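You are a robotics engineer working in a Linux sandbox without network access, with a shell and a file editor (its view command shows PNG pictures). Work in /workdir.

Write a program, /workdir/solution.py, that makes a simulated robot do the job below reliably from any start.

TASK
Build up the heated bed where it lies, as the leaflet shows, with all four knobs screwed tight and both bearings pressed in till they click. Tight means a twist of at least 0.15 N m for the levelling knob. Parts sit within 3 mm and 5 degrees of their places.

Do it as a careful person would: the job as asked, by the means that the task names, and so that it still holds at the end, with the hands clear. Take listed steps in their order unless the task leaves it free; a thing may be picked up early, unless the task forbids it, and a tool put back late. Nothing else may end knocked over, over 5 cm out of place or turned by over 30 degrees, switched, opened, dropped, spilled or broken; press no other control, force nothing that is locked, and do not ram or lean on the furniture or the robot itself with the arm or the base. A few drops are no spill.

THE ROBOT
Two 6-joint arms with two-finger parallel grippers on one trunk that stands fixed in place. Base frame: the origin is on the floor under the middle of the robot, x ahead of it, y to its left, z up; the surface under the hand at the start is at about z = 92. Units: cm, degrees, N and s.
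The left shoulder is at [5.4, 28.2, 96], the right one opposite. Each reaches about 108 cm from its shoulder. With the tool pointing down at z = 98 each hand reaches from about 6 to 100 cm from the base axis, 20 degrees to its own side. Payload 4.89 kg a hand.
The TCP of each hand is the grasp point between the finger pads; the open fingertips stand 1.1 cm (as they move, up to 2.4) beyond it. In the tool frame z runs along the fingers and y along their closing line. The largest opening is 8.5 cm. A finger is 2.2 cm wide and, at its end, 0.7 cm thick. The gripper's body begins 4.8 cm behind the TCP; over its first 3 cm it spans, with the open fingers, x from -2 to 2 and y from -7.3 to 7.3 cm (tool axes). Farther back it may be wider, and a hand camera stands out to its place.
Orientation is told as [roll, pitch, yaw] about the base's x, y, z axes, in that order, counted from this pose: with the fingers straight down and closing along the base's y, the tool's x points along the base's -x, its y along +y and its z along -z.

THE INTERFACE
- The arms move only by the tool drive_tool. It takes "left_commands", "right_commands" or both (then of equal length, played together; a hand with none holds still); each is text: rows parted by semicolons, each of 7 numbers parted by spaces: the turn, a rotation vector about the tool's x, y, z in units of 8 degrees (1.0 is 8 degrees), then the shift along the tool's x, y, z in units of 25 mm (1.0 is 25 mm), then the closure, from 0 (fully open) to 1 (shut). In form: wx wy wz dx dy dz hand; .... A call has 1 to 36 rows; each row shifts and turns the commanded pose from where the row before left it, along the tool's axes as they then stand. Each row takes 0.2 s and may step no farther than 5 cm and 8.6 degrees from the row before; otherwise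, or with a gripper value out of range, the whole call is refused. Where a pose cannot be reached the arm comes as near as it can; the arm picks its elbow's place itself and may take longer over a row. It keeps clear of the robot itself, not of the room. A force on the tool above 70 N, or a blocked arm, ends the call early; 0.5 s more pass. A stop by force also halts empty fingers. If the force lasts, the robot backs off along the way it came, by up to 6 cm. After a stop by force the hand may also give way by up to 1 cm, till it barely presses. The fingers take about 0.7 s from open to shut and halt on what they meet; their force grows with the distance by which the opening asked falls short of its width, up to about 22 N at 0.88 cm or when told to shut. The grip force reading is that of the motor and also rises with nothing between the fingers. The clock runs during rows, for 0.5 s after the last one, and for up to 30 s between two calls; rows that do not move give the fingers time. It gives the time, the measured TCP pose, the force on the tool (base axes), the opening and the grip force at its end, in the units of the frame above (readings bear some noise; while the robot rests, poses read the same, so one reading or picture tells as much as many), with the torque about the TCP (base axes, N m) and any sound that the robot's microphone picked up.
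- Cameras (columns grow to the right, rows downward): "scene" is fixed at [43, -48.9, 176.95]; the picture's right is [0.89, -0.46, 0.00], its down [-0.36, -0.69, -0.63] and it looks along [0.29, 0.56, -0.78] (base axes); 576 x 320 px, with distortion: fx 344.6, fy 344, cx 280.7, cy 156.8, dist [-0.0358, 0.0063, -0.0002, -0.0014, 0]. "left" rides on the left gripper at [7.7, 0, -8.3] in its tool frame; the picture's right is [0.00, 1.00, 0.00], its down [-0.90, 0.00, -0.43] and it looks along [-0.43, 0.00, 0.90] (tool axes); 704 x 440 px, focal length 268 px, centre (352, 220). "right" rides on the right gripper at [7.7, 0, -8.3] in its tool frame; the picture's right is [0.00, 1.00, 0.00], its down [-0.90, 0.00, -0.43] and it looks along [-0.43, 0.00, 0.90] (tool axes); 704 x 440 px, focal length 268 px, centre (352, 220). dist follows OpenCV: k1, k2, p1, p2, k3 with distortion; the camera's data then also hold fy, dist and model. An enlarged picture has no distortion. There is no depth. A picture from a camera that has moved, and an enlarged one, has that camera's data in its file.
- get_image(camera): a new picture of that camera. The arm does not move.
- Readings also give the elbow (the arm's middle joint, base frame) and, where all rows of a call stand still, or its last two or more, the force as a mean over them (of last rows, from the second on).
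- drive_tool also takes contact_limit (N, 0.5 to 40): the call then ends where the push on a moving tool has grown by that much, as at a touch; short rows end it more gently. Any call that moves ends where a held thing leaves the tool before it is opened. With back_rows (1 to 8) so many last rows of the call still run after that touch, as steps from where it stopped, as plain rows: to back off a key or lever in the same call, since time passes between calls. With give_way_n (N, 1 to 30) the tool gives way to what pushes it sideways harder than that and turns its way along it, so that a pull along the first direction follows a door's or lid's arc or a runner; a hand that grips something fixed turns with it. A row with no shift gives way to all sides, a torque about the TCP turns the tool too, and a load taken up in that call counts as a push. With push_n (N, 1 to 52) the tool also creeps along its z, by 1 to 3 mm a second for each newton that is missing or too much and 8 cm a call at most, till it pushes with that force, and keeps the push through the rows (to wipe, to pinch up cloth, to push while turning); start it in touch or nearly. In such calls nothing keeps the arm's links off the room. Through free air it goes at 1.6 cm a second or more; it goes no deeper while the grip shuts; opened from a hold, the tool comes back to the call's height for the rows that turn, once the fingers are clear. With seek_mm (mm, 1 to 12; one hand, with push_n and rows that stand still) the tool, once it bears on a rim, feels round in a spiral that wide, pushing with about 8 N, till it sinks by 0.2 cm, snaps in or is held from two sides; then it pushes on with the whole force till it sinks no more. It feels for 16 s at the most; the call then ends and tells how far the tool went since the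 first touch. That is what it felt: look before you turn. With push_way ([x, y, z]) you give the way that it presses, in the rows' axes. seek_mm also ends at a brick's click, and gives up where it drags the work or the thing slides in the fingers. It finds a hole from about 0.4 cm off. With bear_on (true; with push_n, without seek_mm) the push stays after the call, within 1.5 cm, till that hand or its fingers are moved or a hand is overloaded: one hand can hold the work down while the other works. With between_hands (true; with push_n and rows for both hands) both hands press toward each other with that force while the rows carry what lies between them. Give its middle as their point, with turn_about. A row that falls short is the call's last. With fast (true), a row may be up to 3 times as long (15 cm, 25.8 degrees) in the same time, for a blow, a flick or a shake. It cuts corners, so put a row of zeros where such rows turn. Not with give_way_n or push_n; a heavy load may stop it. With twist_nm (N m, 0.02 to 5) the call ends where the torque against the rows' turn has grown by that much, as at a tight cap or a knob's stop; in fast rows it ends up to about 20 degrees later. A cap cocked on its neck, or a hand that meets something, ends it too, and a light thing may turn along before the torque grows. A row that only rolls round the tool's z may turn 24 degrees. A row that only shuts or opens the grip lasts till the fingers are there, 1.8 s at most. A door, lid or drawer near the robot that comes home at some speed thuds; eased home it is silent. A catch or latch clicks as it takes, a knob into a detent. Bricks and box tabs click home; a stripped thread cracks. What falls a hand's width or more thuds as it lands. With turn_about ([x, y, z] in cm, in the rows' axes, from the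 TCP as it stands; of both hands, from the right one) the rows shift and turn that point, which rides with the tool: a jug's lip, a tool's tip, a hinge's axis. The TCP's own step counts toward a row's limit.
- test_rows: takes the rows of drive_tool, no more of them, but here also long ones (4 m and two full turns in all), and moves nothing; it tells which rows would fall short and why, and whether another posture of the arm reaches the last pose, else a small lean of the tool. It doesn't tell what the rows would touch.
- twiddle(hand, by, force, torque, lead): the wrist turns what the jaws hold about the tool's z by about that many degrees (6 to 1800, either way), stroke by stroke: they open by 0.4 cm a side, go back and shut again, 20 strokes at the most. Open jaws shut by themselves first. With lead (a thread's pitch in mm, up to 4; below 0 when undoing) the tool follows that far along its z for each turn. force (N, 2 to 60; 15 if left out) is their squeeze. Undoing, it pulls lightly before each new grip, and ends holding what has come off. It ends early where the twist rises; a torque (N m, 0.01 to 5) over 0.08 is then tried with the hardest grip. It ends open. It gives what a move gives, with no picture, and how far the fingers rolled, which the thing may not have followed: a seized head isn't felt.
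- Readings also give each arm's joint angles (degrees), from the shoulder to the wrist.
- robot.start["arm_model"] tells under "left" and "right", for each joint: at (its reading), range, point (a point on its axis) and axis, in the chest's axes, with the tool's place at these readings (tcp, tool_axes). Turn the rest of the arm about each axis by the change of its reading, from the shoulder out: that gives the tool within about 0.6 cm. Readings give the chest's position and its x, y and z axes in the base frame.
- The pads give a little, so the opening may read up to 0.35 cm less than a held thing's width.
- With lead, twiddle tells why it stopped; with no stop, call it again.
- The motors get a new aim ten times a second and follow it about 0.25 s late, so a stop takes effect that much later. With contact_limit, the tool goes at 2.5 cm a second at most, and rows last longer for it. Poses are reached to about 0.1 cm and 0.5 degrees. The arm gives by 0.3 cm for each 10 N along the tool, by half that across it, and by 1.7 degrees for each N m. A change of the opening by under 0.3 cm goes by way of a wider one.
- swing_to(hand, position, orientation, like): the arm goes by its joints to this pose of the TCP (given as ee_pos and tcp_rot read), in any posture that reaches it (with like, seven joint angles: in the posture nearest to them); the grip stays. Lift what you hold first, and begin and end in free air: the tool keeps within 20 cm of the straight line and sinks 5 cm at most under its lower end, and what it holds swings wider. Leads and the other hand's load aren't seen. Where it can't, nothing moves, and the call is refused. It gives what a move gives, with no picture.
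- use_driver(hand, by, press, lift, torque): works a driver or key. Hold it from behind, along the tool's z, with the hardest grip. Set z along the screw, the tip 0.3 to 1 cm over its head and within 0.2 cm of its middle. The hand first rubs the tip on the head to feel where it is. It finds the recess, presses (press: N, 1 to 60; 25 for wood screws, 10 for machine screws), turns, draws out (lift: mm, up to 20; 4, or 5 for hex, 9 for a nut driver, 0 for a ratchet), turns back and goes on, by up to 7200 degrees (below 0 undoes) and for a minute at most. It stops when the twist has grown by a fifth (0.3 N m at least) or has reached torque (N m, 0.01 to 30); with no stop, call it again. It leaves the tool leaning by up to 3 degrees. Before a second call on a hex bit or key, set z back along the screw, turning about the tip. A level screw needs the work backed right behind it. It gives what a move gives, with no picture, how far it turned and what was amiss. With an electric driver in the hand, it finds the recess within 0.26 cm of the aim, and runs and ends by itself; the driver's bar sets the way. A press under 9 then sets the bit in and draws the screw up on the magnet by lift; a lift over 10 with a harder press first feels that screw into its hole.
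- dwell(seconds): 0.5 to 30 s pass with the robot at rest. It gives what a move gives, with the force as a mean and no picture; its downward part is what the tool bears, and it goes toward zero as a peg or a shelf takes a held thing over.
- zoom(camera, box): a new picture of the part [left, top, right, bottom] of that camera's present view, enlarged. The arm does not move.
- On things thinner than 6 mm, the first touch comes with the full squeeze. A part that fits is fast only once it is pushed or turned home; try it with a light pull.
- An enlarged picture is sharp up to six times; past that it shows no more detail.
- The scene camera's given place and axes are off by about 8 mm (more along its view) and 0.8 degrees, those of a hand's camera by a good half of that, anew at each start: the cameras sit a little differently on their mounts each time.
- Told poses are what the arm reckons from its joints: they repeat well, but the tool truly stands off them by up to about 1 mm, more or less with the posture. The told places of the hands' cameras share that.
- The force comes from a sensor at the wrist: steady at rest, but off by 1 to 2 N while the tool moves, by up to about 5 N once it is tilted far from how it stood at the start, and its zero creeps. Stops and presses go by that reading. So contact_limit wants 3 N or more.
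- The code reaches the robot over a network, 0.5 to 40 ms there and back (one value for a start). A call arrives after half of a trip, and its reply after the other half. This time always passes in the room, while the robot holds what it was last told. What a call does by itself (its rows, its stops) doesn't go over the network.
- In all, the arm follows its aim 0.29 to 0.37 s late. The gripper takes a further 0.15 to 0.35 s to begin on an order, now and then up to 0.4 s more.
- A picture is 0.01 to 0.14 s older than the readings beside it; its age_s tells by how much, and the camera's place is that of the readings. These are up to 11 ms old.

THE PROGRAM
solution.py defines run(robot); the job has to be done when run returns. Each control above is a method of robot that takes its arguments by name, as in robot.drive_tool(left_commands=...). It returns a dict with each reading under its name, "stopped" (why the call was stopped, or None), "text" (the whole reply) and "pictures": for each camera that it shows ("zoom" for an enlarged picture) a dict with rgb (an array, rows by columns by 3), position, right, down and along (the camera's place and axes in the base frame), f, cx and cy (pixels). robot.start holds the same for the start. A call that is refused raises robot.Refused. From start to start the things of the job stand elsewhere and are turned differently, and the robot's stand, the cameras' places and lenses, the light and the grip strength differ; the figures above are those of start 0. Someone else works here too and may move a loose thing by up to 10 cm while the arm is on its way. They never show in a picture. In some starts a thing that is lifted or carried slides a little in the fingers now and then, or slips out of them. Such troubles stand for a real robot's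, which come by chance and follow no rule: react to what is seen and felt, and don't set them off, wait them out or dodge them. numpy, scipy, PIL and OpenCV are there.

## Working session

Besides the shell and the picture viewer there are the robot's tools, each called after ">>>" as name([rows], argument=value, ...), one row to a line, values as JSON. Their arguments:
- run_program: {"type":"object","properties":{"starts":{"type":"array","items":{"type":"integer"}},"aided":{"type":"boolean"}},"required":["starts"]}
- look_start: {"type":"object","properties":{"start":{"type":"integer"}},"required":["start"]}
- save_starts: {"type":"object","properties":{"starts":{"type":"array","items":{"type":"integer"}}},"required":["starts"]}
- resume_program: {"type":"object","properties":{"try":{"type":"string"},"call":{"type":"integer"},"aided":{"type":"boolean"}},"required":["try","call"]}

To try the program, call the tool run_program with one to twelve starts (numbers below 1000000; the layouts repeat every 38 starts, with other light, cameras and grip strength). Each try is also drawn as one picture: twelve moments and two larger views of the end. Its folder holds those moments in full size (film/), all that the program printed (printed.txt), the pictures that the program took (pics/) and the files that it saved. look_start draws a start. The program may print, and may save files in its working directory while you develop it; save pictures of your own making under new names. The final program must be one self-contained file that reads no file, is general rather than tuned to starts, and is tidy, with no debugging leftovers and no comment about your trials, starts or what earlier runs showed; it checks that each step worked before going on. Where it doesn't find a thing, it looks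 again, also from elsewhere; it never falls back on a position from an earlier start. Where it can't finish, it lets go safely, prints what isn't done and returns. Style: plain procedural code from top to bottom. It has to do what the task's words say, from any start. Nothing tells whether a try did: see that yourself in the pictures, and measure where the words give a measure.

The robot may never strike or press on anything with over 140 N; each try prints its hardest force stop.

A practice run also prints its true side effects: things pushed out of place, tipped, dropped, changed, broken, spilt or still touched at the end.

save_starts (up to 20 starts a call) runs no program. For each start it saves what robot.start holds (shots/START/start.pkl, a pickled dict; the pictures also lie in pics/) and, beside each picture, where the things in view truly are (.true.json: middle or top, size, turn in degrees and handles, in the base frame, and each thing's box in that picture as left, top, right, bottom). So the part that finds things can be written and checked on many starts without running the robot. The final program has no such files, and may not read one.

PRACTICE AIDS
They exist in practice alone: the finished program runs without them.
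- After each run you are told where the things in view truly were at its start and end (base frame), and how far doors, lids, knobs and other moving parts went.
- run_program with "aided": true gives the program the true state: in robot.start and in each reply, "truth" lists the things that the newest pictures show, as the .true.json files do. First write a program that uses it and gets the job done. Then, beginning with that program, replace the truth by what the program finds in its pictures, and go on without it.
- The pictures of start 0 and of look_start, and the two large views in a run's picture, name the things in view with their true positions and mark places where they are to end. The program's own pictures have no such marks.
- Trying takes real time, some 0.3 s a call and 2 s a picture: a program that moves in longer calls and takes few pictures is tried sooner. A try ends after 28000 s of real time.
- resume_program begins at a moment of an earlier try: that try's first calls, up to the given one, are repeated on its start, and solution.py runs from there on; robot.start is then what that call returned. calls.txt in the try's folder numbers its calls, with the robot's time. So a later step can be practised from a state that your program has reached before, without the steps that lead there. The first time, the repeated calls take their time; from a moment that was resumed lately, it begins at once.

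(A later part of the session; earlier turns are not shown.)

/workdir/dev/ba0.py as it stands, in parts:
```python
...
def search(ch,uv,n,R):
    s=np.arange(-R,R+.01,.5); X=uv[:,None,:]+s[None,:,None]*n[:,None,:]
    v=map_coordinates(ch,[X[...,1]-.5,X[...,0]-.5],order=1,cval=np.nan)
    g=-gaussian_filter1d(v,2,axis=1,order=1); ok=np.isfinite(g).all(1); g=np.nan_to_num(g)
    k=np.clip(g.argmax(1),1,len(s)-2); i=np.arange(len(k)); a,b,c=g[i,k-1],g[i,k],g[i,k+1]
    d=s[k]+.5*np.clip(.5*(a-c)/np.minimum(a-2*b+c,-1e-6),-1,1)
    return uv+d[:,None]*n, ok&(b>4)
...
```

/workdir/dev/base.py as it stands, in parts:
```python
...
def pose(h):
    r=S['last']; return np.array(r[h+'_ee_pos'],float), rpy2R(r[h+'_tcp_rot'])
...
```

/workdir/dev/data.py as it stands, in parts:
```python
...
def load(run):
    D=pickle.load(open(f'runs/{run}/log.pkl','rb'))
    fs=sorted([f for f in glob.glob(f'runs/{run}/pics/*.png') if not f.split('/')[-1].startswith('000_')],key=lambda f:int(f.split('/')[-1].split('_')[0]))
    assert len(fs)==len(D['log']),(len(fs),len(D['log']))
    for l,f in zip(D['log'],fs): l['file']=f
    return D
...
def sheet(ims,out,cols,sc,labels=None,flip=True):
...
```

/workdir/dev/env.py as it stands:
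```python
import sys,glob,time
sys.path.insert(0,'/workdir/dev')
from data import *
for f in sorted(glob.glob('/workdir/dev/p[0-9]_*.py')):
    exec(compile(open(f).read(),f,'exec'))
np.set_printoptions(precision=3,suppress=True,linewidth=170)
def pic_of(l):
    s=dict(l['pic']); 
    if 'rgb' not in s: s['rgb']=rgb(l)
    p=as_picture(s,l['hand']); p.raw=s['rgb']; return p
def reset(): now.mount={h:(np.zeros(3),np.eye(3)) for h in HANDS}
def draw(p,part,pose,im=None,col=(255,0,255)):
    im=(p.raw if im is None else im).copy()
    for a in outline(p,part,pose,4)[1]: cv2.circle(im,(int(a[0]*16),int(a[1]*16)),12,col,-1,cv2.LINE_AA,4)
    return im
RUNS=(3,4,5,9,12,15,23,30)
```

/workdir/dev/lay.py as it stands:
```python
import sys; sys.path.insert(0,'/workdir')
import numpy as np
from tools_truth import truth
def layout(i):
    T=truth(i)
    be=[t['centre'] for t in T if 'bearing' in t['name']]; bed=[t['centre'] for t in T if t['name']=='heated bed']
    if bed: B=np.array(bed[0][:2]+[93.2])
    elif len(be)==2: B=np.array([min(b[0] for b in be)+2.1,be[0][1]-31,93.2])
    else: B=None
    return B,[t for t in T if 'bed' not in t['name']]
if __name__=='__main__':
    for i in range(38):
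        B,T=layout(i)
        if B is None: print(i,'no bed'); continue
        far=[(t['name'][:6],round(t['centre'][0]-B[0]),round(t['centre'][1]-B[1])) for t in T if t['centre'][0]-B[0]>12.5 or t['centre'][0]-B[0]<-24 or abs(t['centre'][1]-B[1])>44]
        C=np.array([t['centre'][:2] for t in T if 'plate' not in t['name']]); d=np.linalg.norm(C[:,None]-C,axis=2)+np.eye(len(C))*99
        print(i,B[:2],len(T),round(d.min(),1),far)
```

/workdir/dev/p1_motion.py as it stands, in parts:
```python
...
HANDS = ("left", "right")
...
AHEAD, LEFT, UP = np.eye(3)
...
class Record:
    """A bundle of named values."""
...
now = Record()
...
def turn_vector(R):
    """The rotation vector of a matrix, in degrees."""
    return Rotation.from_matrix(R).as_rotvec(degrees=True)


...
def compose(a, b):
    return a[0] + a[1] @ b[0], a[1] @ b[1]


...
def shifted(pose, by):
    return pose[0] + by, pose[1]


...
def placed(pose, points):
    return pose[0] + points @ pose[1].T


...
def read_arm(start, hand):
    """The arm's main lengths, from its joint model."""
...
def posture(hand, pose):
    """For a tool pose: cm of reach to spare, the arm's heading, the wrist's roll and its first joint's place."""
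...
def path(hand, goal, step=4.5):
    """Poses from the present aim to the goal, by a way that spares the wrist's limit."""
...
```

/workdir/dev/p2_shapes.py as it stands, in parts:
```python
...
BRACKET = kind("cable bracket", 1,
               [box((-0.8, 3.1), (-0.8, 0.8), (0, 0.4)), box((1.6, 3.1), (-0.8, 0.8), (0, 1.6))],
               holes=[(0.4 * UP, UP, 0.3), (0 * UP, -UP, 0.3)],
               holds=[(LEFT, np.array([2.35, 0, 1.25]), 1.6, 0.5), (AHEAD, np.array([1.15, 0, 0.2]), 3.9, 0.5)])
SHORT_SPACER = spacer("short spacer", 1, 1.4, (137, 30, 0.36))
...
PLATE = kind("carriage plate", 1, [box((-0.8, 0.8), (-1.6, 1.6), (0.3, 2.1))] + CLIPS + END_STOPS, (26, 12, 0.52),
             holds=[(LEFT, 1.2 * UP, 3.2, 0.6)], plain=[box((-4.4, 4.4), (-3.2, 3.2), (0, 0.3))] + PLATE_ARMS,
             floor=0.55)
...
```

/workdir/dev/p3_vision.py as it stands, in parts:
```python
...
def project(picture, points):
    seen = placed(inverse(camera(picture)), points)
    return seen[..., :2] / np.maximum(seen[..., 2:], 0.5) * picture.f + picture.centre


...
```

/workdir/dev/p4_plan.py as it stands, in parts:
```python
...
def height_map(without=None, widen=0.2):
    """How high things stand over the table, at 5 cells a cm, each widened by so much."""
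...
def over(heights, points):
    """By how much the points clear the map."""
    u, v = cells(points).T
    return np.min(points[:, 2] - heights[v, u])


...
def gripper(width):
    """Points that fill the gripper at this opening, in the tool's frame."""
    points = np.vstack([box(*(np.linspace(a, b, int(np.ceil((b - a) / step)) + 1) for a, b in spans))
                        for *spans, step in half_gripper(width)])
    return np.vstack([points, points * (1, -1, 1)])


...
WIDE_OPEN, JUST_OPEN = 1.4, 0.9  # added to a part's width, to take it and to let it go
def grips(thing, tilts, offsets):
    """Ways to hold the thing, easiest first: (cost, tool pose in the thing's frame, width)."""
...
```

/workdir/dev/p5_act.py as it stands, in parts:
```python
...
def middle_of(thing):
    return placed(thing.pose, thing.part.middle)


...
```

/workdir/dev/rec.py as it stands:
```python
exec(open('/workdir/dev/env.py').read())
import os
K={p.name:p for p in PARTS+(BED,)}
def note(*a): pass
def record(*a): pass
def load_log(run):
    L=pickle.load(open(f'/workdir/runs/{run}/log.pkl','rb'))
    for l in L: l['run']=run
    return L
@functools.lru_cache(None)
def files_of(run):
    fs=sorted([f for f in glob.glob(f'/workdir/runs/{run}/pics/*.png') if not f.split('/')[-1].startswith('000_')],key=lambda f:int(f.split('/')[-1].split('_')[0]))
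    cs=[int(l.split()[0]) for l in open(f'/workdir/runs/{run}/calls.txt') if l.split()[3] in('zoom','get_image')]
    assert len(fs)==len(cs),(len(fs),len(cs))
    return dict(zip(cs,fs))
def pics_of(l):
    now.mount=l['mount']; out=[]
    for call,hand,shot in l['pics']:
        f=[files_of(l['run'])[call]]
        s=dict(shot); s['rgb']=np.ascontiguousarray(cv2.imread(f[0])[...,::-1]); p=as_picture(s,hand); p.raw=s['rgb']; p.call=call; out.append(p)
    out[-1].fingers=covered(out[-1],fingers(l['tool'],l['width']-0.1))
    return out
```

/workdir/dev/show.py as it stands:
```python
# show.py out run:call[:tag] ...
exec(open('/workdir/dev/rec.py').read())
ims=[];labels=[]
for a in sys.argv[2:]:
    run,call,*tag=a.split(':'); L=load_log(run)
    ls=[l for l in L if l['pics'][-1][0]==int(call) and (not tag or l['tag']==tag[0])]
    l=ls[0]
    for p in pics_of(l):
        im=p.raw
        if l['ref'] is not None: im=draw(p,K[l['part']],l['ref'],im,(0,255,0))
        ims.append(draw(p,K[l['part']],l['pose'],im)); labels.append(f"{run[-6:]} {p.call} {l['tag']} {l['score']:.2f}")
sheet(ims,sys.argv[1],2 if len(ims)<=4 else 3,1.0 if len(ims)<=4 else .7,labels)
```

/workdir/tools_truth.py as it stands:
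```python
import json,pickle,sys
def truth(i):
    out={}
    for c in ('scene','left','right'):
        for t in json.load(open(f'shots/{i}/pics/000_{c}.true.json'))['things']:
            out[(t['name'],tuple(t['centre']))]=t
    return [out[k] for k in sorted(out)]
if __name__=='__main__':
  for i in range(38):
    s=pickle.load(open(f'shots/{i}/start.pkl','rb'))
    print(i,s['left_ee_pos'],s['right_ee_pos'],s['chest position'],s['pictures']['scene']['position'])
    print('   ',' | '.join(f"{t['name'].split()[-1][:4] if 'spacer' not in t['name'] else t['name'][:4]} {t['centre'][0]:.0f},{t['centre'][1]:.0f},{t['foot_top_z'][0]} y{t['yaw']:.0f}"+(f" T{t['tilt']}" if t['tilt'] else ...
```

```bash
cd /workdir; for s in 5 12 22; do echo == $s; awk '/DONE levelling/{n++} n>=4' runs/013_start$s/log.txt | grep -v "slid\|  bed " | cut -c1-160 | head -$([ $s = 5 ] && echo 24 || echo 42); done
```

```text
== 5
  1066 c668 DONE levelling knob
  1078 c673    examine linear b 0.86 true [ 0.08  0.07 -0.05] 14 at [77.28 26.07 93.65] lean 1.14
  1078 c673 plan linear bearing direct left 0.06 tilt 0 0
  1081 c675    over linear b 0.88 true [ 0.11  0.05 -0.05] 14 d [ 0.02 -0.02  0.  ] [ 0.    0.   -0.71]
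  1086 c678    took linear bearing left w 4.48 off [ 0.03  0.01 -0.01]
  1090 c681    held linear b 0.98 true [0.09 0.13 0.02] 14 SHIFT [ 0.12 -0.13 -0.03] d [ 0.03 -0.   -0.05] [ 0.02  0.18 -0.07]
  1092 c685    HEARD snap
  1096 c685    pressed 0.08 snap [-0.7, -0.2, 5.7]
  1100 c688    seated linear b 0.87 true [0.1  0.09 0.01] 14 d [ 0.01 -0.02  0.06] [-0.05  0.    0.24]
  1100 c688 DONE linear bearing
  1107 c692    examine linear b 0.87 true [ 0.08  0.07 -0.07] 14 at [84.28 26.07 93.63] lean 1.14
  1107 c692 plan linear bearing direct left 1.71 tilt 10 10
  1110 c694    over linear b 0.96 true [ 0.08  0.06 -0.05] 14 d [ 0.   -0.01 -0.  ] [ 0.   0.  -0.8]
  1117 c699    took linear bearing left w 4.48 off [0.02 0.03 0.08]
  1119 c700    stop: stopped in row 4 (left hand): the held thing left the tool; the commanded pose is now the measured one
  1120 c701 TROUBLE the linear bearing is not in the fingers
  1126 c705    identify linear b 0.85 true [-0.34 -0.1   0.19] 10 at [83.96 25.9  93.89] lean 1.96
  1126 c705 survey [('linea', [84.0, 26.0], 0.85)]
  1133 c709    examine linear b 0.87 true [-0.02  0.11 -0.02] 10 at [84.28 26.11 93.68] lean 1.29
  1133 c709 plan linear bearing direct left 1.71 tilt 10 10
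  1136 c711    over linear b 0.96 true [ 0.02  0.09 -0.05] 10 d [ 0.04 -0.02 -0.  ] [ 0.   -0.   -0.57]
  1141 c714    took linear bearing left w 4.48 off [-0.03  0.   -0.01]
  1145 c717    held linear b 0.96 true [0.07 0.08 0.07] 11 SHIFT [ 0.03 -0.08  0.03] d [-0.05 -0.   -0.02] [-0.01  0.02  0.04]
  1147 c720    HEARD snap
== 12
   976 c588 DONE levelling knob
   986 c592    examine linear b 0.86 true [ 0.11  0.03 -0.09] 11 at [84.21 46.03 93.61] lean 0.36
   986 c592 plan linear bearing direct left 0.02 tilt 0 0
   989 c594    over linear b 0.82 true [ 0.1   0.01 -0.05] 11 d [-0.   -0.02 -0.  ] [-0.    0.    0.04]
   996 c599    took linear bearing left w 4.52 off [ 0.1   0.05 -0.03]
  1000 c602    held linear b 0.82 true [0.03 0.02 0.07] 8 SHIFT [ 0.08 -0.02  0.04] d [ 0.05  0.   -0.04] [-0.05 -0.17  0.18]
  1003 c606    HEARD snap
  1006 c606    pressed 0.06 snap [-0.7, 0.6, 7.7]
  1010 c609    seated linear b 0.89 true [ 0.06 -0.02  0.06] 8 d [0.01 0.03 0.11] [-0.05  0.01 -0.2 ]
  1010 c609 DONE linear bearing
  1016 c613    examine linear b 0.71 true [0.04 0.16 0.06] 11 at [77.14 46.16 93.76] lean 11.55
  1016 c613 plan linear bearing aside left 0.66 tilt 0 0
  1020 c615    over linear b 0.72 true [0.07 0.09 0.06] 11 d [ 0.03 -0.07  0.  ] [-0.    0.    0.91]
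  1027 c620    stop: stopped in row 1 (left hand): the held thing left the tool; the commanded pose is now the measured one
  1027 c620    took linear bearing left w 0.00 off [-0.06  0.26 -0.95]
  1027 c620 TROUBLE the linear bearing is not in the fingers
  1033 c624    identify linear b 0.86 true [-0.26 -0.2   0.32] 11 at [76.84 44.6  93.92] lean 2.13
  1033 c624 survey [('linea', [77.0, 45.0], 0.86)]
  1040 c628    examine linear b 0.75 true [ 0.08 -0.01  0.02] 11 at [77.18 44.79 93.62] lean 1.40
  1040 c628 plan linear bearing direct left 0.04 tilt 0 0
  1043 c630    over linear b 0.87 true [0.09 0.01 0.05] 11 d [ 0.01  0.02 -0.  ] [-0.    0.    1.61]
  1050 c635    took linear bearing left w 4.49 off [ 0.04 -0.01 -0.01]
  1054 c638    held linear b 0.97 true [ 0.09 -0.06  0.07] 10 SHIFT [ 0.07  0.06 -0.03] d [-0.02  0.   -0.1 ] [ 0.01 -0.24 -0.03]
  1061 c643    pressed 0.48  [1.2, 0.1, 1.9]
  1067 c647    pressed again 0.57  [0.6, 0.3, 3.0]
  1070 c650    held linear b 0.49 true [-0.03 -0.04  0.21] 12 SHIFT [0.06 0.04 0.31] d [0.09 0.   0.1 ] [-0.03  0.14  0.12]
  1077 c655    pressed 0.51  [1.2, 0.3, 1.0]
  1083 c659    pressed again 0.59  [0.3, 0.2, 1.9]
  1086 c662    held linear b 0.89 true [-0.1  -0.04  0.34] 12 SHIFT [-0.03  0.04  0.43] d [0.08 0.   0.09] [-0.2  -0.01  0.81]
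  1090 c665    pressed 0.50  [-2.1, -0.3, 2.5]
  1096 c669 TROUBLE the linear bearing is not in the fingers
  1102 c673    identify linear b 0.42 true [ 0.54 29.84 -2.89] 13 at [76.74 43.94 93.31] lean 0.52
  1102 c674    identify linear b 0.50 true [ -9.44 -33.6   -2.31] 13 at [ 66.76 -19.5   93.89] lean 1.05
  1102 c675    identify linear b 0.37 true [ 2.04 31.17 -3.25] 8 at [84.34 44.27 92.85] lean 0.33
  1102 c676    identify linear b 0.39 true [ 0.23 29.52 -2.33] 13 at [76.43 43.62 93.87] lean 2.56
  1102 c677    identify linear b 0.51 true [-9.69 32.42 -2.32] 13 at [66.51 46.52 93.88] lean 1.10
  1102 c678    identify linear b 0.52 true [11.33 31.72 -2.27] 8 at [93.63 44.82 93.83] lean 12.65
  1102 c679    identify linear b 0.41 true [ 7.04 29.44 -2.19] 13 at [83.24 43.54 94.01] lean 4.39
  1102 c680    identify linear b 0.49 true [ 5.44 -4.77 -4.7 ] 8 at [87.74  8.33 91.4 ] lean 8.67
  1106 c683    identify linear b 0.48 true [ 0.56 30.17 -2.83] 13 at [76.76 44.27 93.37] lean 1.09
  1106 c684    identify linear b 0.52 true [-9.85 33.22 -1.17] 13 at [66.35 47.32 95.03] lean 19.56
  1106 c685    identify linear b 0.40 true [ 2.02 31.11 -3.4 ] 8 at [84.32 44.21 92.7 ] lean 2.17
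== 22
  1264 c864 DONE levelling knob
  1276 c869    examine linear b 0.80 true [-0.03 -0.06 -0.18] 13 at [89.17 25.84 93.52] lean 1.80
  1276 c869 plan linear bearing direct left 1.97 tilt 10 10
  1279 c871    over linear b 0.88 true [-0.08 -0.08 -0.05] 13 d [-0.04 -0.02 -0.  ] [ 0.    0.   -1.01]
  1286 c876    took linear bearing left w 4.48 off [ 0.04 -0.03 -0.04]
  1290 c879    held linear b 0.78 true [-0.13 -0.13  0.02] 12 SHIFT [-0.13  0.14 -0.02] d [-0.01  0.   -0.06] [-0.02 -0.09  0.04]
  1293 c884    HEARD snap
  1296 c884    pressed 0.09 snap [4.8, -2.3, 6.9]
  1300 c887    seated linear b 0.79 true [-0.03 -0.1  -0.03] 12 d [0.01 0.02 0.02] [-0.    0.05 -0.14]
  1300 c887 DONE linear bearing
  1307 c891    examine linear b 0.80 true [-0.02 -0.14 -0.17] 13 at [82.18 25.86 93.53] lean 2.71
  1307 c891 plan linear bearing direct left 3.36 tilt 20 20
  1310 c893    over linear b 0.90 true [-0.11 -0.15 -0.05] 13 d [-0.09 -0.01 -0.  ] [ 0.    0.   -1.28]
  1315 c897    took linear bearing left w 4.48 off [-0.01  0.01 -0.03]
  1320 c900    held linear b 0.79 true [-0.11 -0.12  0.05] 12 SHIFT [-0.12  0.12  0.05] d [-0.04 -0.   -0.03] [-0.05 -0.02  0.16]
  1325 c905    pressed 0.96  [0.9, 0.0, 2.8]
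  1329 c909    HEARD snap
  1331 c909 TROUBLE the linear bearing is not in the fingers
  1336 c913    identify linear b 0.50 true [ -9.88 -32.89  -2.31] 12 at [ 71.32 -37.89  93.79] lean 0.78
  1336 c914    identify linear b 0.42 true [ 1.15 31.04 -3.44] 12 at [82.35 26.04 92.66] lean 0.76
  1336 c915    identify linear b 0.39 true [ 2.18 31.19 -3.44] 34 at [89.58 25.99 92.66] lean 1.15
  1336 c916    identify linear b 0.50 true [-9.66 33.09 -2.15] 12 at [71.54 28.09 93.95] lean 1.92
  1336 c917    identify linear b 0.64 true [11.54 31.64 -2.44] 34 at [98.94 26.44 93.66] lean 9.80
  1336 c918    identify linear b 0.40 true [ 0.25 30.24 -2.27] 12 at [81.45 25.24 93.83] lean 4.77
  1336 c919    identify linear b 0.42 true [ 11.44 -31.66  -2.51] 34 at [ 98.84 -36.86  93.59] lean 15.04
  1336 c920    identify linear b 0.42 true [ 1.62 30.8  -2.86] 34 at [89.02 25.6  93.24] lean 0.99
  1340 c923    identify linear b 0.51 true [ 0.71 30.87 -2.92] 12 at [81.91 25.87 93.18] lean 3.06
  1340 c924    identify linear b 0.52 true [13.61 20.16 -4.18] 34 at [101.01  14.96  91.92] lean 0.75
  1340 c925    identify linear b 0.50 true [-9.54 34.   -1.84] 12 at [71.66 29.   94.26] lean 18.94
  1340 c926    identify linear b 0.48 true [ 9.66 32.61 -2.78] 34 at [97.06 27.41 93.32] lean 8.16
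  1340 c927    identify linear b 0.48 true [ 1.38 31.   -2.72] 34 at [88.78 25.8  93.38] lean 3.30
  1340 c928    identify linear b 0.42 true [14.79 56.9  -1.59] 34 at [102.19  51.7   94.51] lean 14.24
  1340 c929    identify linear b 0.50 true [ 0.73 30.87 -2.95] 12 at [81.93 25.87 93.15] lean 3.33
  1340 c930    identify linear b 0.39 true [ 1.1  30.83 -2.41] 34 at [88.5  25.63 93.69] lean 11.25
  1348 c934    identify linear b 0.43 true [ 2.65 32.45 -1.89] 34 at [90.05 27.25 94.21] lean 10.57
  1348 c935    identify linear b 0.48 true [ 2.52 33.05 -2.54] 12 at [83.72 28.05 93.56] lean 8.47
  1348 c936    identify linear b 0.42 true [ 2.33 29.91  0.15] 34 at [89.73 24.71 96.25] lean 9.16
  1348 c937    identify linear b 0.44 true [ 2.39 30.25 -0.3 ] 12 at [83.59 25.25 95.8 ] lean 1.55
  1348 c938    identify linear b 0.50 true [ -9.75 -33.09  -2.02] 12 at [ 71.45 -38.09  94.08] lean 0.51
  1348 c939    identify linear b 0.50 true [-9.63 32.82 -2.35] 12 at [71.57 27.82 93.75] lean 0.79
  1348 c940    identify linear b 0.48 true [ 11.43 -31.94  -2.34] 34 at [ 98.83 -37.14  93.76] lean 10.37
  1348 c941    identify linear b 0.58 true [-4.16  2.69 -1.01] 12 at [77.04 -2.31 95.09] lean 1.75
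```

```bash
cd /workdir; python dev/show.py pics/a.png 013_start12:613 013_start12:615 013_start12:638:held 013_start12:639 013_start12:650:held 013_start22:900:held 013_start22:901 013_start22:887; grep -h "  bed " runs/013_start12/log.txt | tail -6 | cut -c1-100; grep -h "  bed " runs/013_start22/log.txt | tail -4 | cut -c1-100
```

```text
   838 c511    bed heated b 0.71 d [ 0.01 -0.    0.  ] [ 0.   -0.   -0.16]
   858 c522    bed heated b 0.54 d [0.01 0.01 0.  ] [0.   0.   0.26]
  1000 c603    bed heated b 0.64 d [-0.01 -0.    0.  ] [ 0.   -0.   -0.03]
  1054 c639    bed heated b 0.20 d [ 0.08 -0.    0.  ] [-0.  -0.   0.2]
  1070 c651    bed heated b 0.20 d [-0.05  0.01  0.  ] [-0.   -0.    0.06]
  1086 c663    bed heated b 0.43 d [-0.02  0.01  0.  ] [ 0.   -0.    0.04]
  1001 c671    bed heated b 0.74 d [-0.13 -0.17 -0.  ] [ 0.    0.   -0.44]
  1021 c681    bed heated b 0.40 d [0.11 0.17 0.  ] [ 0.   -0.    0.26]
  1290 c880    bed heated b 0.65 d [-0.07 -0.18 -0.  ] [-0.    0.   -0.01]
  1320 c901    bed heated b 0.53 d [ 0.01 -0.   -0.  ] [ 0.    0.   -0.05]
```

View /workdir/pics/a.png

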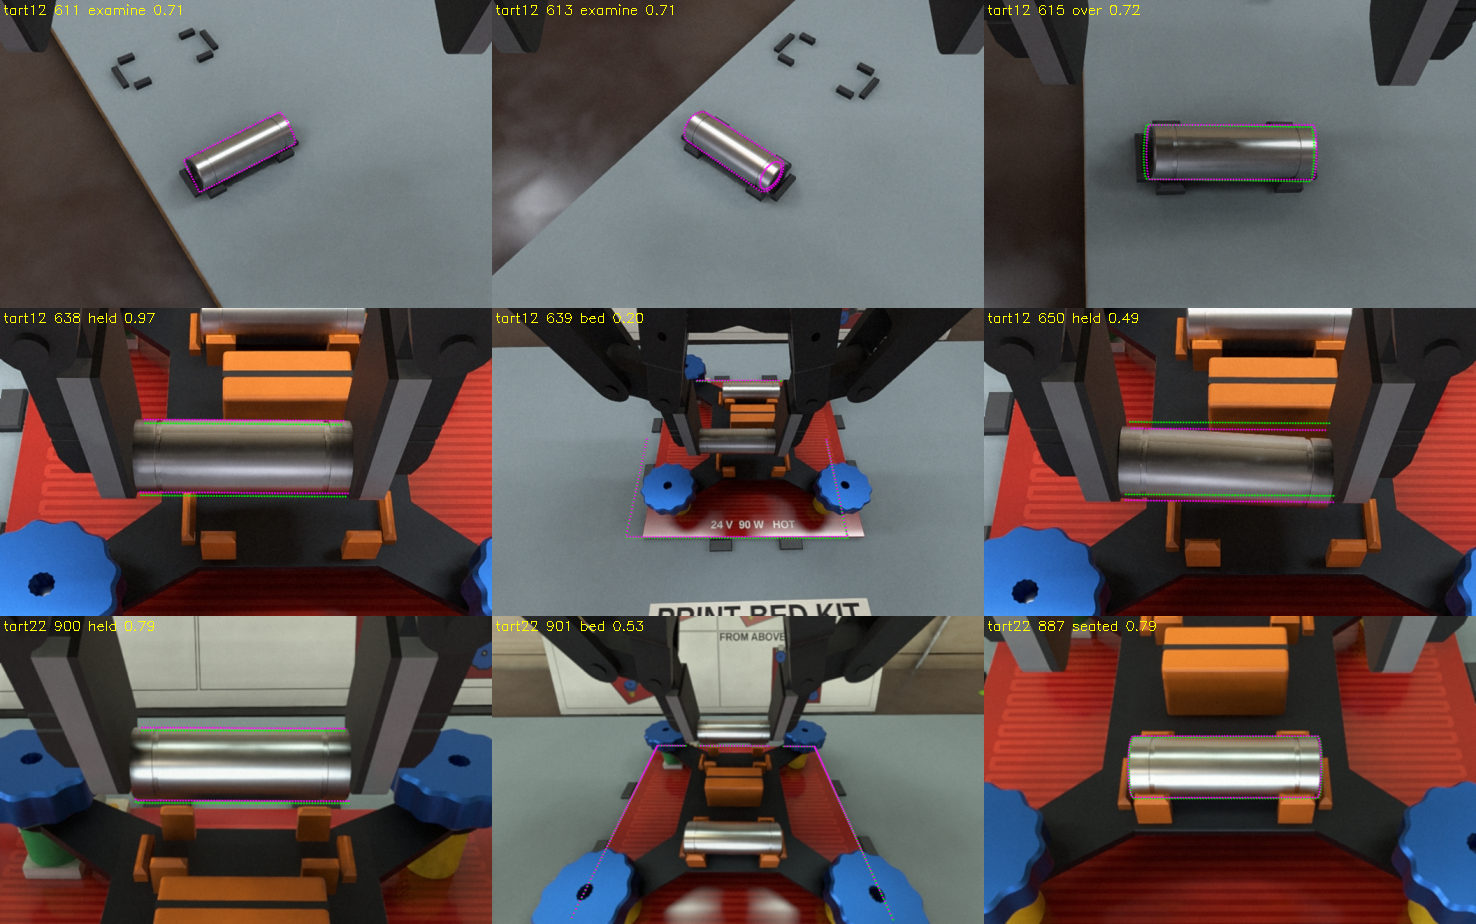

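```bash
cd /workdir; cat > /tmp/t.py <<'E'
exec(open('/workdir/dev/rec.py').read())
L=load_log('013_start22')
h=[l for l in L if l['tag']=='held' and l['pics'][0][0]==900][0]; b=[l for l in L if l['tag']=='bed' and l['pics'][0][0]==901][0]
p=pics_of(h)[0]; plate=compose(b['pose'],(1.8*UP,np.eye(3)))
im=draw(p,PLATE,plate); 
q=pics_of(b)[0]; im2=draw(q,PLATE,plate)
sheet([im,im2],'pics/a.png',2,1.2)
print(b['pose'][0],h['pose'][0],h['tool'][0],turn_vector(h['pose'][1]), h['tool'][1])
s=pickle.load(open('shots/22/start.pkl','rb')); now.arm={k:read_arm(s,k) for k in HANDS}
print(vars(posture('left',h['tool'])))
print(placed(h['tool'],gripper(4.5))[:,2].min())
E
python /tmp/t.py; sed -n '898,912p' runs/013_start22/calls.txt
```

```text
[84.15  -5.135 93.201] [87.292 -5.22  97.401] [ 86.47  -5.19 100.4 ] [-0.089  0.177 -1.501] [[-0.941  0.024  0.339]
 [ 0.021  1.    -0.011]
 [-0.339 -0.003 -0.941]]
{'spare': np.float64(2.33867258807868), 'heading': np.float64(-24.037364097529178), 'roll': np.float64(21.509756726720664), 'wrist': array([ 69.614,  -1.056, 120.01 ])}
97.9505611408157
898 1316.6 s drive_tool
899 1319.7 s drive_tool
900 1319.7 s zoom
901 1319.7 s zoom
902 1320.8 s drive_tool
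903 1321.8 s drive_tool
904 1322.8 s drive_tool
905 1325.2 s drive_tool
906 1326.0 s drive_tool
907 1327.2 s drive_tool
908 1328.6 s drive_tool
909 1330.8 s drive_tool
910 1332.4 s drive_tool
911 1336.2 s drive_tool
912 1336.2 s get_image
```

View /workdir/pics/a.png

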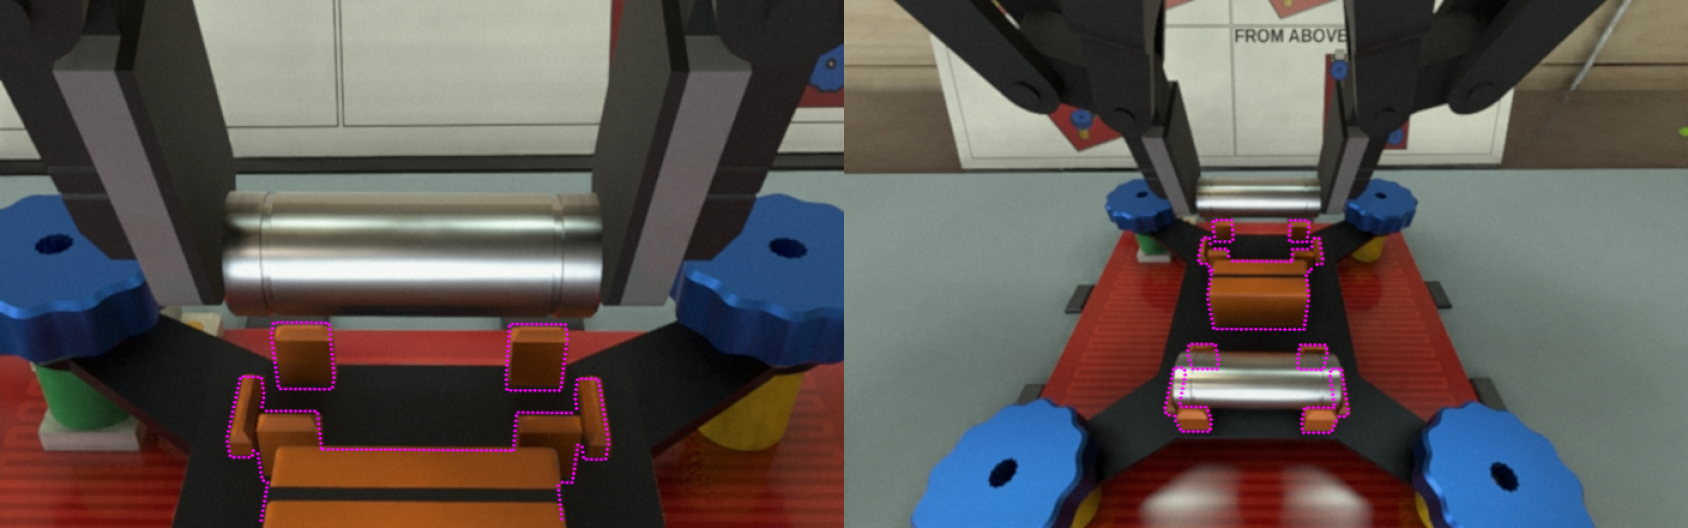

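```bash
cd /workdir; f(){ grep -v "slid\|  bed \|identify" runs/013_start$1/log.txt | grep -B$2 -A$3 -m1 TROUBLE | cut -c1-150; echo; }; f 9 5 6; f 23 10 16; f 22 3 8; f 13 3 3; for s in 3 4 5 9 12 13 17 22 23; do grep -H "SHIFT" runs/013_start$s/log.txt | python -c "
import sys,re,numpy as np
print($s,[round(float(re.search(r'SHIFT \[(.*?)\]',l).group(1).split()[2]),2) for l in sys.stdin])"; done; grep -h "plan .*aside" runs/013_*/log.txt | cut -c1-100
```

```text
   322 c204    examine levellin 0.90 true [-0.01  0.02 -0.03] 0 at [ 66.79 -16.78  93.57] lean 1.65
   322 c204 plan levelling knob direct left 0.05 tilt 0 0
   331 c207    over levellin 0.89 true [-0.07 -0.03 -0.  ] 0 d [-0.05 -0.05  0.  ] [ 0.  0. -0.]
   335 c210    took levelling knob left w 3.24 off [-0.02 -0.01 -0.05]
   339 c212    stop: stopped in row 8 (left hand): the held thing left the tool; the commanded pose is now the measured one
   340 c213 TROUBLE the levelling knob is not in the fingers
   354 c219    examine levellin 0.91 true [-0.06 -0.    0.03] 0 at [ 85.54 -23.5   93.63] lean 2.35
   354 c219 plan levelling knob direct right 0.05 tilt 0 0
   357 c221    over levellin 0.87 true [-0.04 -0.02 -0.  ] 0 d [ 0.02 -0.02  0.  ] [-0.  0.  0.]
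   363 c226    took levelling knob right w 3.36 off [ 0.   -0.05 -0.05]
   367 c229    held levellin 0.87 true [0.01 0.03 0.03] 1 SHIFT [-0.02 -0.01  0.01] d [-0.04  0.01 -0.02] [ 0.02  0.09 -0.  ]
   372 c234    lowered -0.04 [1.2, 0.5, 1.0]

    45 c41 survey [('carri', [70.0, 24.0], 0.81), ('level', [74.0, -17.0], 0.91), ('level', [58.0, 16.0], 0.9), ('level', [54.0, -8.0], 0.86), ('level
    58 c46    examine cable br 0.80 true [ 0.15  0.01 -0.02] 19 at [53.65 21.31 93.38] lean 19.47
    58 c46 plan cable bracket aside right 1.81 tilt -5 14
    68 c49    over cable br 0.88 true [ 0.04  0.05 -0.01] 19 d [-0.1   0.04  0.  ] [0.   0.   0.09]
    74 c54    took cable bracket right w 1.60 off [0.04 0.03 0.05]
    84 c58    set down [0.04 0.02 0.02] [1.0, -0.9, 1.2]
    94 c64    examine cable br 0.77 true [0.03 0.07 0.02] 0 at [47.13  0.07 92.82] lean 1.64
    94 c64 plan cable bracket direct left 0.12 tilt 0 0
   102 c67    over cable br 0.90 true [ 0.06  0.06 -0.  ] 0 d [ 0.02 -0.01  0.  ] [ 0.   -0.   -0.02]
   107 c70    took cable bracket left w 0.00 off [ 0.01 -0.01  0.02]
   107 c70 TROUBLE the cable bracket is not in the fingers
   123 c92 survey [('carri', [70.0, 24.0], 0.76), ('level', [74.0, -17.0], 0.95), ('level', [80.0, -25.0], 0.95), ('level', [54.0, -8.0], 0.88), ('lev
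   130 c96    examine cable br 0.78 true [-0.03 -0.04  0.09] 0 at [45.17 -6.84 92.89] lean 0.88
   130 c96 plan cable bracket direct left 0.13 tilt 0 0
   139 c99    over cable br 0.83 true [ 0.02 -0.05 -0.  ] 0 d [ 0.05 -0.01  0.  ] [ 0.   -0.   -0.17]
   145 c104    took cable bracket left w 1.60 off [ 0.06 -0.04 -0.04]
   150 c107    held cable br 0.87 true [0.02 0.02 0.18] 2 SHIFT [ 0.05 -0.02  0.28] d [0.03 0.01 0.1 ] [0.   0.13 0.05]
   157 c112    lowered 0.19 [-0.3, -0.5, 0.7]
   160 c115    seated cable br 0.76 true [0.06 0.04 0.11] 0 d [0.01 0.   0.11] [ 0.32 -0.13  0.28]
   160 c115 DONE cable bracket
   173 c120    examine short sp 0.89 true [ 0.04 -0.01  0.02] 0 at [81.44 -8.71 93.62] lean 1.60
   173 c120 plan short spacer direct right 0.81 tilt 10 10
   177 c122    over short sp 0.95 true [ 0.05  0.01 -0.  ] 0 d [ 0.01  0.02 -0.  ] [ 0. -0. -0.]
   183 c127    took short spacer right w 1.56 off [-0.04 -0.04 -0.  ]
   187 c130    held short sp 0.83 true [ 0.13  0.01 -0.05] 0 SHIFT [ 0.04 -0.02 -0.06] d [-0.08 -0.    0.01] [-0.   -0.33 -0.  ]
   194 c135    lowered -0.01 [1.7, -0.5, 0.7]
   197 c138    seated short sp 0.68 true [ 0.17 -0.04 -0.1 ] 0 d [-0.01  0.03 -0.1 ] [-0.21 -0.45  0.01]

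   237 c152    examine long spa 0.93 true [-0.03  0.07  0.03] 0 at [ 90.17 -34.23  93.83] lean 1.14
   237 c152 plan long spacer direct right 0.73 tilt 10 10
   240 c154    over long spa 0.00 true [-0.03 -6.53  0.  ] 0 d [0. 0. 0.] [0. 0. 0.]
   240 c154 TROUBLE the long spacer has moved
   249 c159    examine long spa 0.01 true [-0.4  -8.25 -3.12] 0 at [ 89.8  -35.95  90.68] lean 1.31
   249 c159 TROUBLE the long spacer is not where it was
   254 c170 survey [('carri', [87.0, 14.0], 0.81), ('level', [84.0, -36.0], 0.93), ('level', [69.0, -39.0], 0.89), ('level', [90.0, -18.0], 0.92), ('l
   262 c174    examine long spa 0.95 true [-0.03  0.11  0.04] 0 at [ 90.17 -27.59  93.84] lean 1.11
   262 c174 plan long spacer direct right 0.72 tilt 10 10
   266 c176    over long spa 0.97 true [-0.01  0.1   0.  ] 0 d [ 0.02 -0.01 -0.  ] [-0. -0.  0.]
   272 c181    took long spacer right w 1.60 off [ 0.03 -0.03 -0.05]
   276 c184    held long spa 0.94 true [-0.03  0.08 -0.01] 1 SHIFT [-0.08 -0.08 -0.05] d [-0.07  0.   -0.04] [-0.04 -0.85  0.02]

    51 c44 survey [('carri', [77.0, 19.0], 0.82), ('level', [65.0, -24.0], 0.9), ('level', [61.0, -12.0], 0.87), ('level', [75.0, -44.0], 0.94), ('lev
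    58 c48    examine cable br 0.50 true [  3.93 -66.01  -0.74] 0 at [ 90.13 -32.81  92.96] lean 101.34
    61 c50    examine cable br 0.50 true [  3.94 -66.09  -0.83] 0 at [ 90.14 -32.89  92.87] lean 22.48
    61 c50 TROUBLE the cable bracket is not where it was
    73 c68 survey [('carri', [77.0, 19.0], 0.82), ('level', [65.0, -24.0], 0.9), ('level', [61.0, -12.0], 0.87), ('level', [75.0, -44.0], 0.93), ('lev
    83 c73    examine cable br 0.88 true [ 0.07 -0.    0.04] 0 at [86.27 33.2  93.74] lean 0.80
    83 c73 plan cable bracket direct left 0.44 tilt 0 0

3 [0.04, -0.05, -0.07, -0.06, -0.02, 0.01, -0.06, -0.02, -0.02, -0.03, 0.05, -0.01]
4 [0.01, 0.03, -0.09, -0.08, -0.05, 0.04, -0.05, -0.04, -0.06, 0.02, 0.01, 0.02]
5 [0.03, -0.25, -0.04, -0.05, -0.03, -0.01, -0.02, -0.06, 0.0, 0.03, -0.03, 0.03]
9 [0.04, -0.1, -0.02, 0.01, -0.0, -0.03, 0.01, 0.03, -0.02, 0.01, 0.02, 0.01]
12 [0.03, 0.02, -0.11, -0.1, -0.08, 0.02, -0.02, -0.0, -0.06, -0.03, 0.04, -0.03, 0.31, 0.43]
13 [0.01, -0.1, 0.0, -0.02, -0.09, 0.0, -0.03, -0.06, 0.03, -0.03, -0.04, 0.05]
17 [-0.01, -0.09, -0.02, -0.01, -0.11, -0.05, -0.1, -0.05, -0.0, 0.01, -0.02, -0.03]
22 [0.0, -0.04, -0.02, -0.03, -0.05, 0.09, -0.01, 0.01, -0.03, -0.01, -0.02, 0.05]
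23 [0.28, -0.06, -0.11, -0.06, -0.07, 0.57, -0.01, -0.01, -0.01, 0.03, 0.03, 0.2]
   100 c71 plan short spacer aside right 3.49 tilt 20 20
   467 c293 plan levelling knob aside right 0.84 tilt 0 -16
  1016 c613 plan linear bearing aside left 0.66 tilt 0 0
   196 c135 plan long spacer aside right 20.90 tilt 0 0
   226 c152 plan long spacer aside right 10.11 tilt 20 -60
    52 c45 plan cable bracket aside right 11.79 tilt 20 -60
   296 c194 plan levelling knob aside right 2.24 tilt 10 -29
   134 c91 plan long spacer aside left 10.29 tilt 20 -60
   955 c643 plan levelling knob aside right 1.48 tilt 10 -19
    58 c46 plan cable bracket aside right 1.81 tilt -5 14
   235 c162 plan long spacer aside right 10.06 tilt 20 -60
   528 c344 plan levelling knob aside right 1.51 tilt 5 -21
    56 c46 plan cable bracket aside left 11.68 tilt 20 -60
   196 c135 plan long spacer aside right 11.47 tilt 20 -60
   301 c197 plan levelling knob aside left 2.20 tilt 10 -29
   922 c613 plan levelling knob aside right 1.78 tilt -5 15
    59 c46 plan cable bracket aside left 1.12 tilt 0 21
    58 c46 plan cable bracket aside left 12.68 tilt 20 -60
   180 c123 plan long spacer aside left 10.17 tilt 20 -60
```

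```bash
cd /workdir; cat > dev/t_why.py <<'E'
exec(open('/workdir/dev/rec.py').read())
from collections import Counter
def restore(run,n=None):
    fs=sorted(glob.glob(f'/workdir/runs/{run}/state*.pkl'),key=lambda f:int(f.split('state')[1][:-4]))
    S=pickle.load(open(fs[-1] if n is None else f'/workdir/runs/{run}/state{n}.pkl','rb'))
    s=pickle.load(open(f"/workdir/shots/{int(run.split('start')[1])%38}/start.pkl",'rb')); now.arm={h:read_arm(s,h) for h in HANDS}
    now.bed,now.mount,now.leaflet=S['bed'],S['mount'],S['leaflet']; now.things=[Record(**dict(t,part=K[t['part']])) for t in S['things']]
def why(th,cands):
    heights=height_map(without=th); floor=placed(th.pose,th.part.points)[:,2].min()+th.part.floor; cnt=Counter()
    for cost,grip,width in cands:
        pick=compose(th.pose,grip)
        if placed(pick,gripper(width))[:,2].min()<floor: r='floor'
        else:
            r=[]
            for h in HANDS:
                a=posture(h,pick); sp=min(a.spare,posture(h,shifted(pick,2*UP)).spare)
                r.append('reach' if sp<.5 else 'roll' if abs(a.roll)>166 else 'wrist' if over(heights,a.wrist[None])<9 else 'room' if any(over(heights,placed(pick,gripper(w)))<.15 for w in (width,width+WIDE_OPEN)) else 'ok')
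            r=(width,)+tuple(r)
        cnt[r]+=1
    print(cnt)
if __name__=='__main__':
  for run,part in (('013_start1',BRACKET),('013_start30',SHORT_SPACER)):
    restore(run)
    for t in now.things: print('  ',t.part.name,middle_of(t),round(t.score,2),t.pose[1][:,0],t.pose[1][:,2])
    th=max([t for t in now.things if t.part is part],key=lambda t:t.score)
    why(th,grips(th,range(-60,36,5),np.arange(-0.9,1,0.3)))
E
python dev/t_why.py | grep -v "level\|long\|carri\|linear"
```

```text
   short spacer [ 79.773 -27.947  93.055] 0.97 [-0.769  0.639 -0.018] [-0.014  0.012  1.   ]
   cable bracket [70.818 33.034 93.475] 0.57 [-0.218  0.752 -0.622] [ 0.01  -0.636 -0.772]
   cable bracket [96.819  9.889 95.702] 0.68 [ 0.384 -0.868 -0.315] [ 0.483 -0.101  0.869]
   cable bracket [71.257  3.641 93.457] 0.68 [-0.118 -0.954  0.276] [-0.162  0.293  0.942]
   cable bracket [96.033  8.032 93.702] 1 [-0.949  0.316 -0.   ] [0. 0. 1.]
Counter({'floor': 2254, (1.6, 'reach', 'reach'): 1081, (1.6, 'roll', 'reach'): 320, (1.6, 'room', 'reach'): 200, (3.9, 'reach', 'reach'): 50, (1.6, 'roll', 'wrist'): 13, (1.6, 'roll', 'room'): 2})
   short spacer [ 68.453 -14.408  92.796] 1 [-0. -0. -1.] [-1.    -0.021  0.   ]
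   cable bracket [83.732 47.673 92.214] 0.58 [ 0.106 -0.986 -0.129] [ 0.939  0.142 -0.313]
   cable bracket [ 69.017 -16.547  91.729] 0.56 [ 0.085  0.973 -0.217] [-0.257 -0.189 -0.948]
   cable bracket [70.925 48.206 93.284] 0.57 [-0.064  0.783 -0.619] [ 0.002 -0.62  -0.785]
   cable bracket [90.997 20.525 93.996] 1 [ 1.     0.002 -0.   ] [0. 0. 1.]
Counter({'floor': 1228, (1.4, 'room', 'room'): 684, (1.6, 'room', 'roll'): 310, (1.4, 'reach', 'room'): 296, (1.6, 'room', 'room'): 263, (1.6, 'reach', 'room'): 133, (1.6, 'reach', 'roll'): 116, (1.6, 'reach', 'reach'): 40, (1.6, 'wrist', 'roll'): 10})
```

```bash
cd /workdir; cat > dev/t_pale.py <<'E'
exec(open('/workdir/dev/rec.py').read())
from lay import layout
def items(runs):
    for run in runs:
        B,T=layout(int(run.split('start')[1])%38); seen=[]
        for l in load_log(run):
            if l['tag']!='identify' or l['part'] not in ('cable bracket','linear bearing') or l['pics'][0][0]>(300 if '15' in run else 60): continue
            m=placed(l['pose'],K[l['part']].middle)
            l['ok']=min([np.linalg.norm((m-t['centre'])[:2]) for t in T if t['name']==l['part']]+[9])<2.2
            yield l
if __name__=='__main__':
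    runs=sorted(os.path.basename(r) for r in glob.glob('runs/01[13]_*'))
    I=list(items(runs)); F=sorted([l for l in I if not l['ok']],key=lambda l:-l['score']); T=sorted([l for l in I if l['ok']],key=lambda l:l['score'])
    print(len(F),len(T))
    ims=[];lab=[]
    for l in F[:40:2]+T[:10]:
        p=pics_of(l)[0]; im=draw(p,K[l['part']],l['pose']); c=np.clip(project(p,placed(l['pose'],K[l['part']].middle)).astype(int),150,[554,290])
        ims.append(im[c[1]-150:c[1]+150,c[0]-150:c[0]+150]); lab.append(f"{l['run'][9:]} {l['part'][:3]} {l['score']:.2f} {l['ok']}")
    sheet(ims,'pics/a.png',6,.85,lab)
E
python dev/t_pale.py
```

```text
63 57
```

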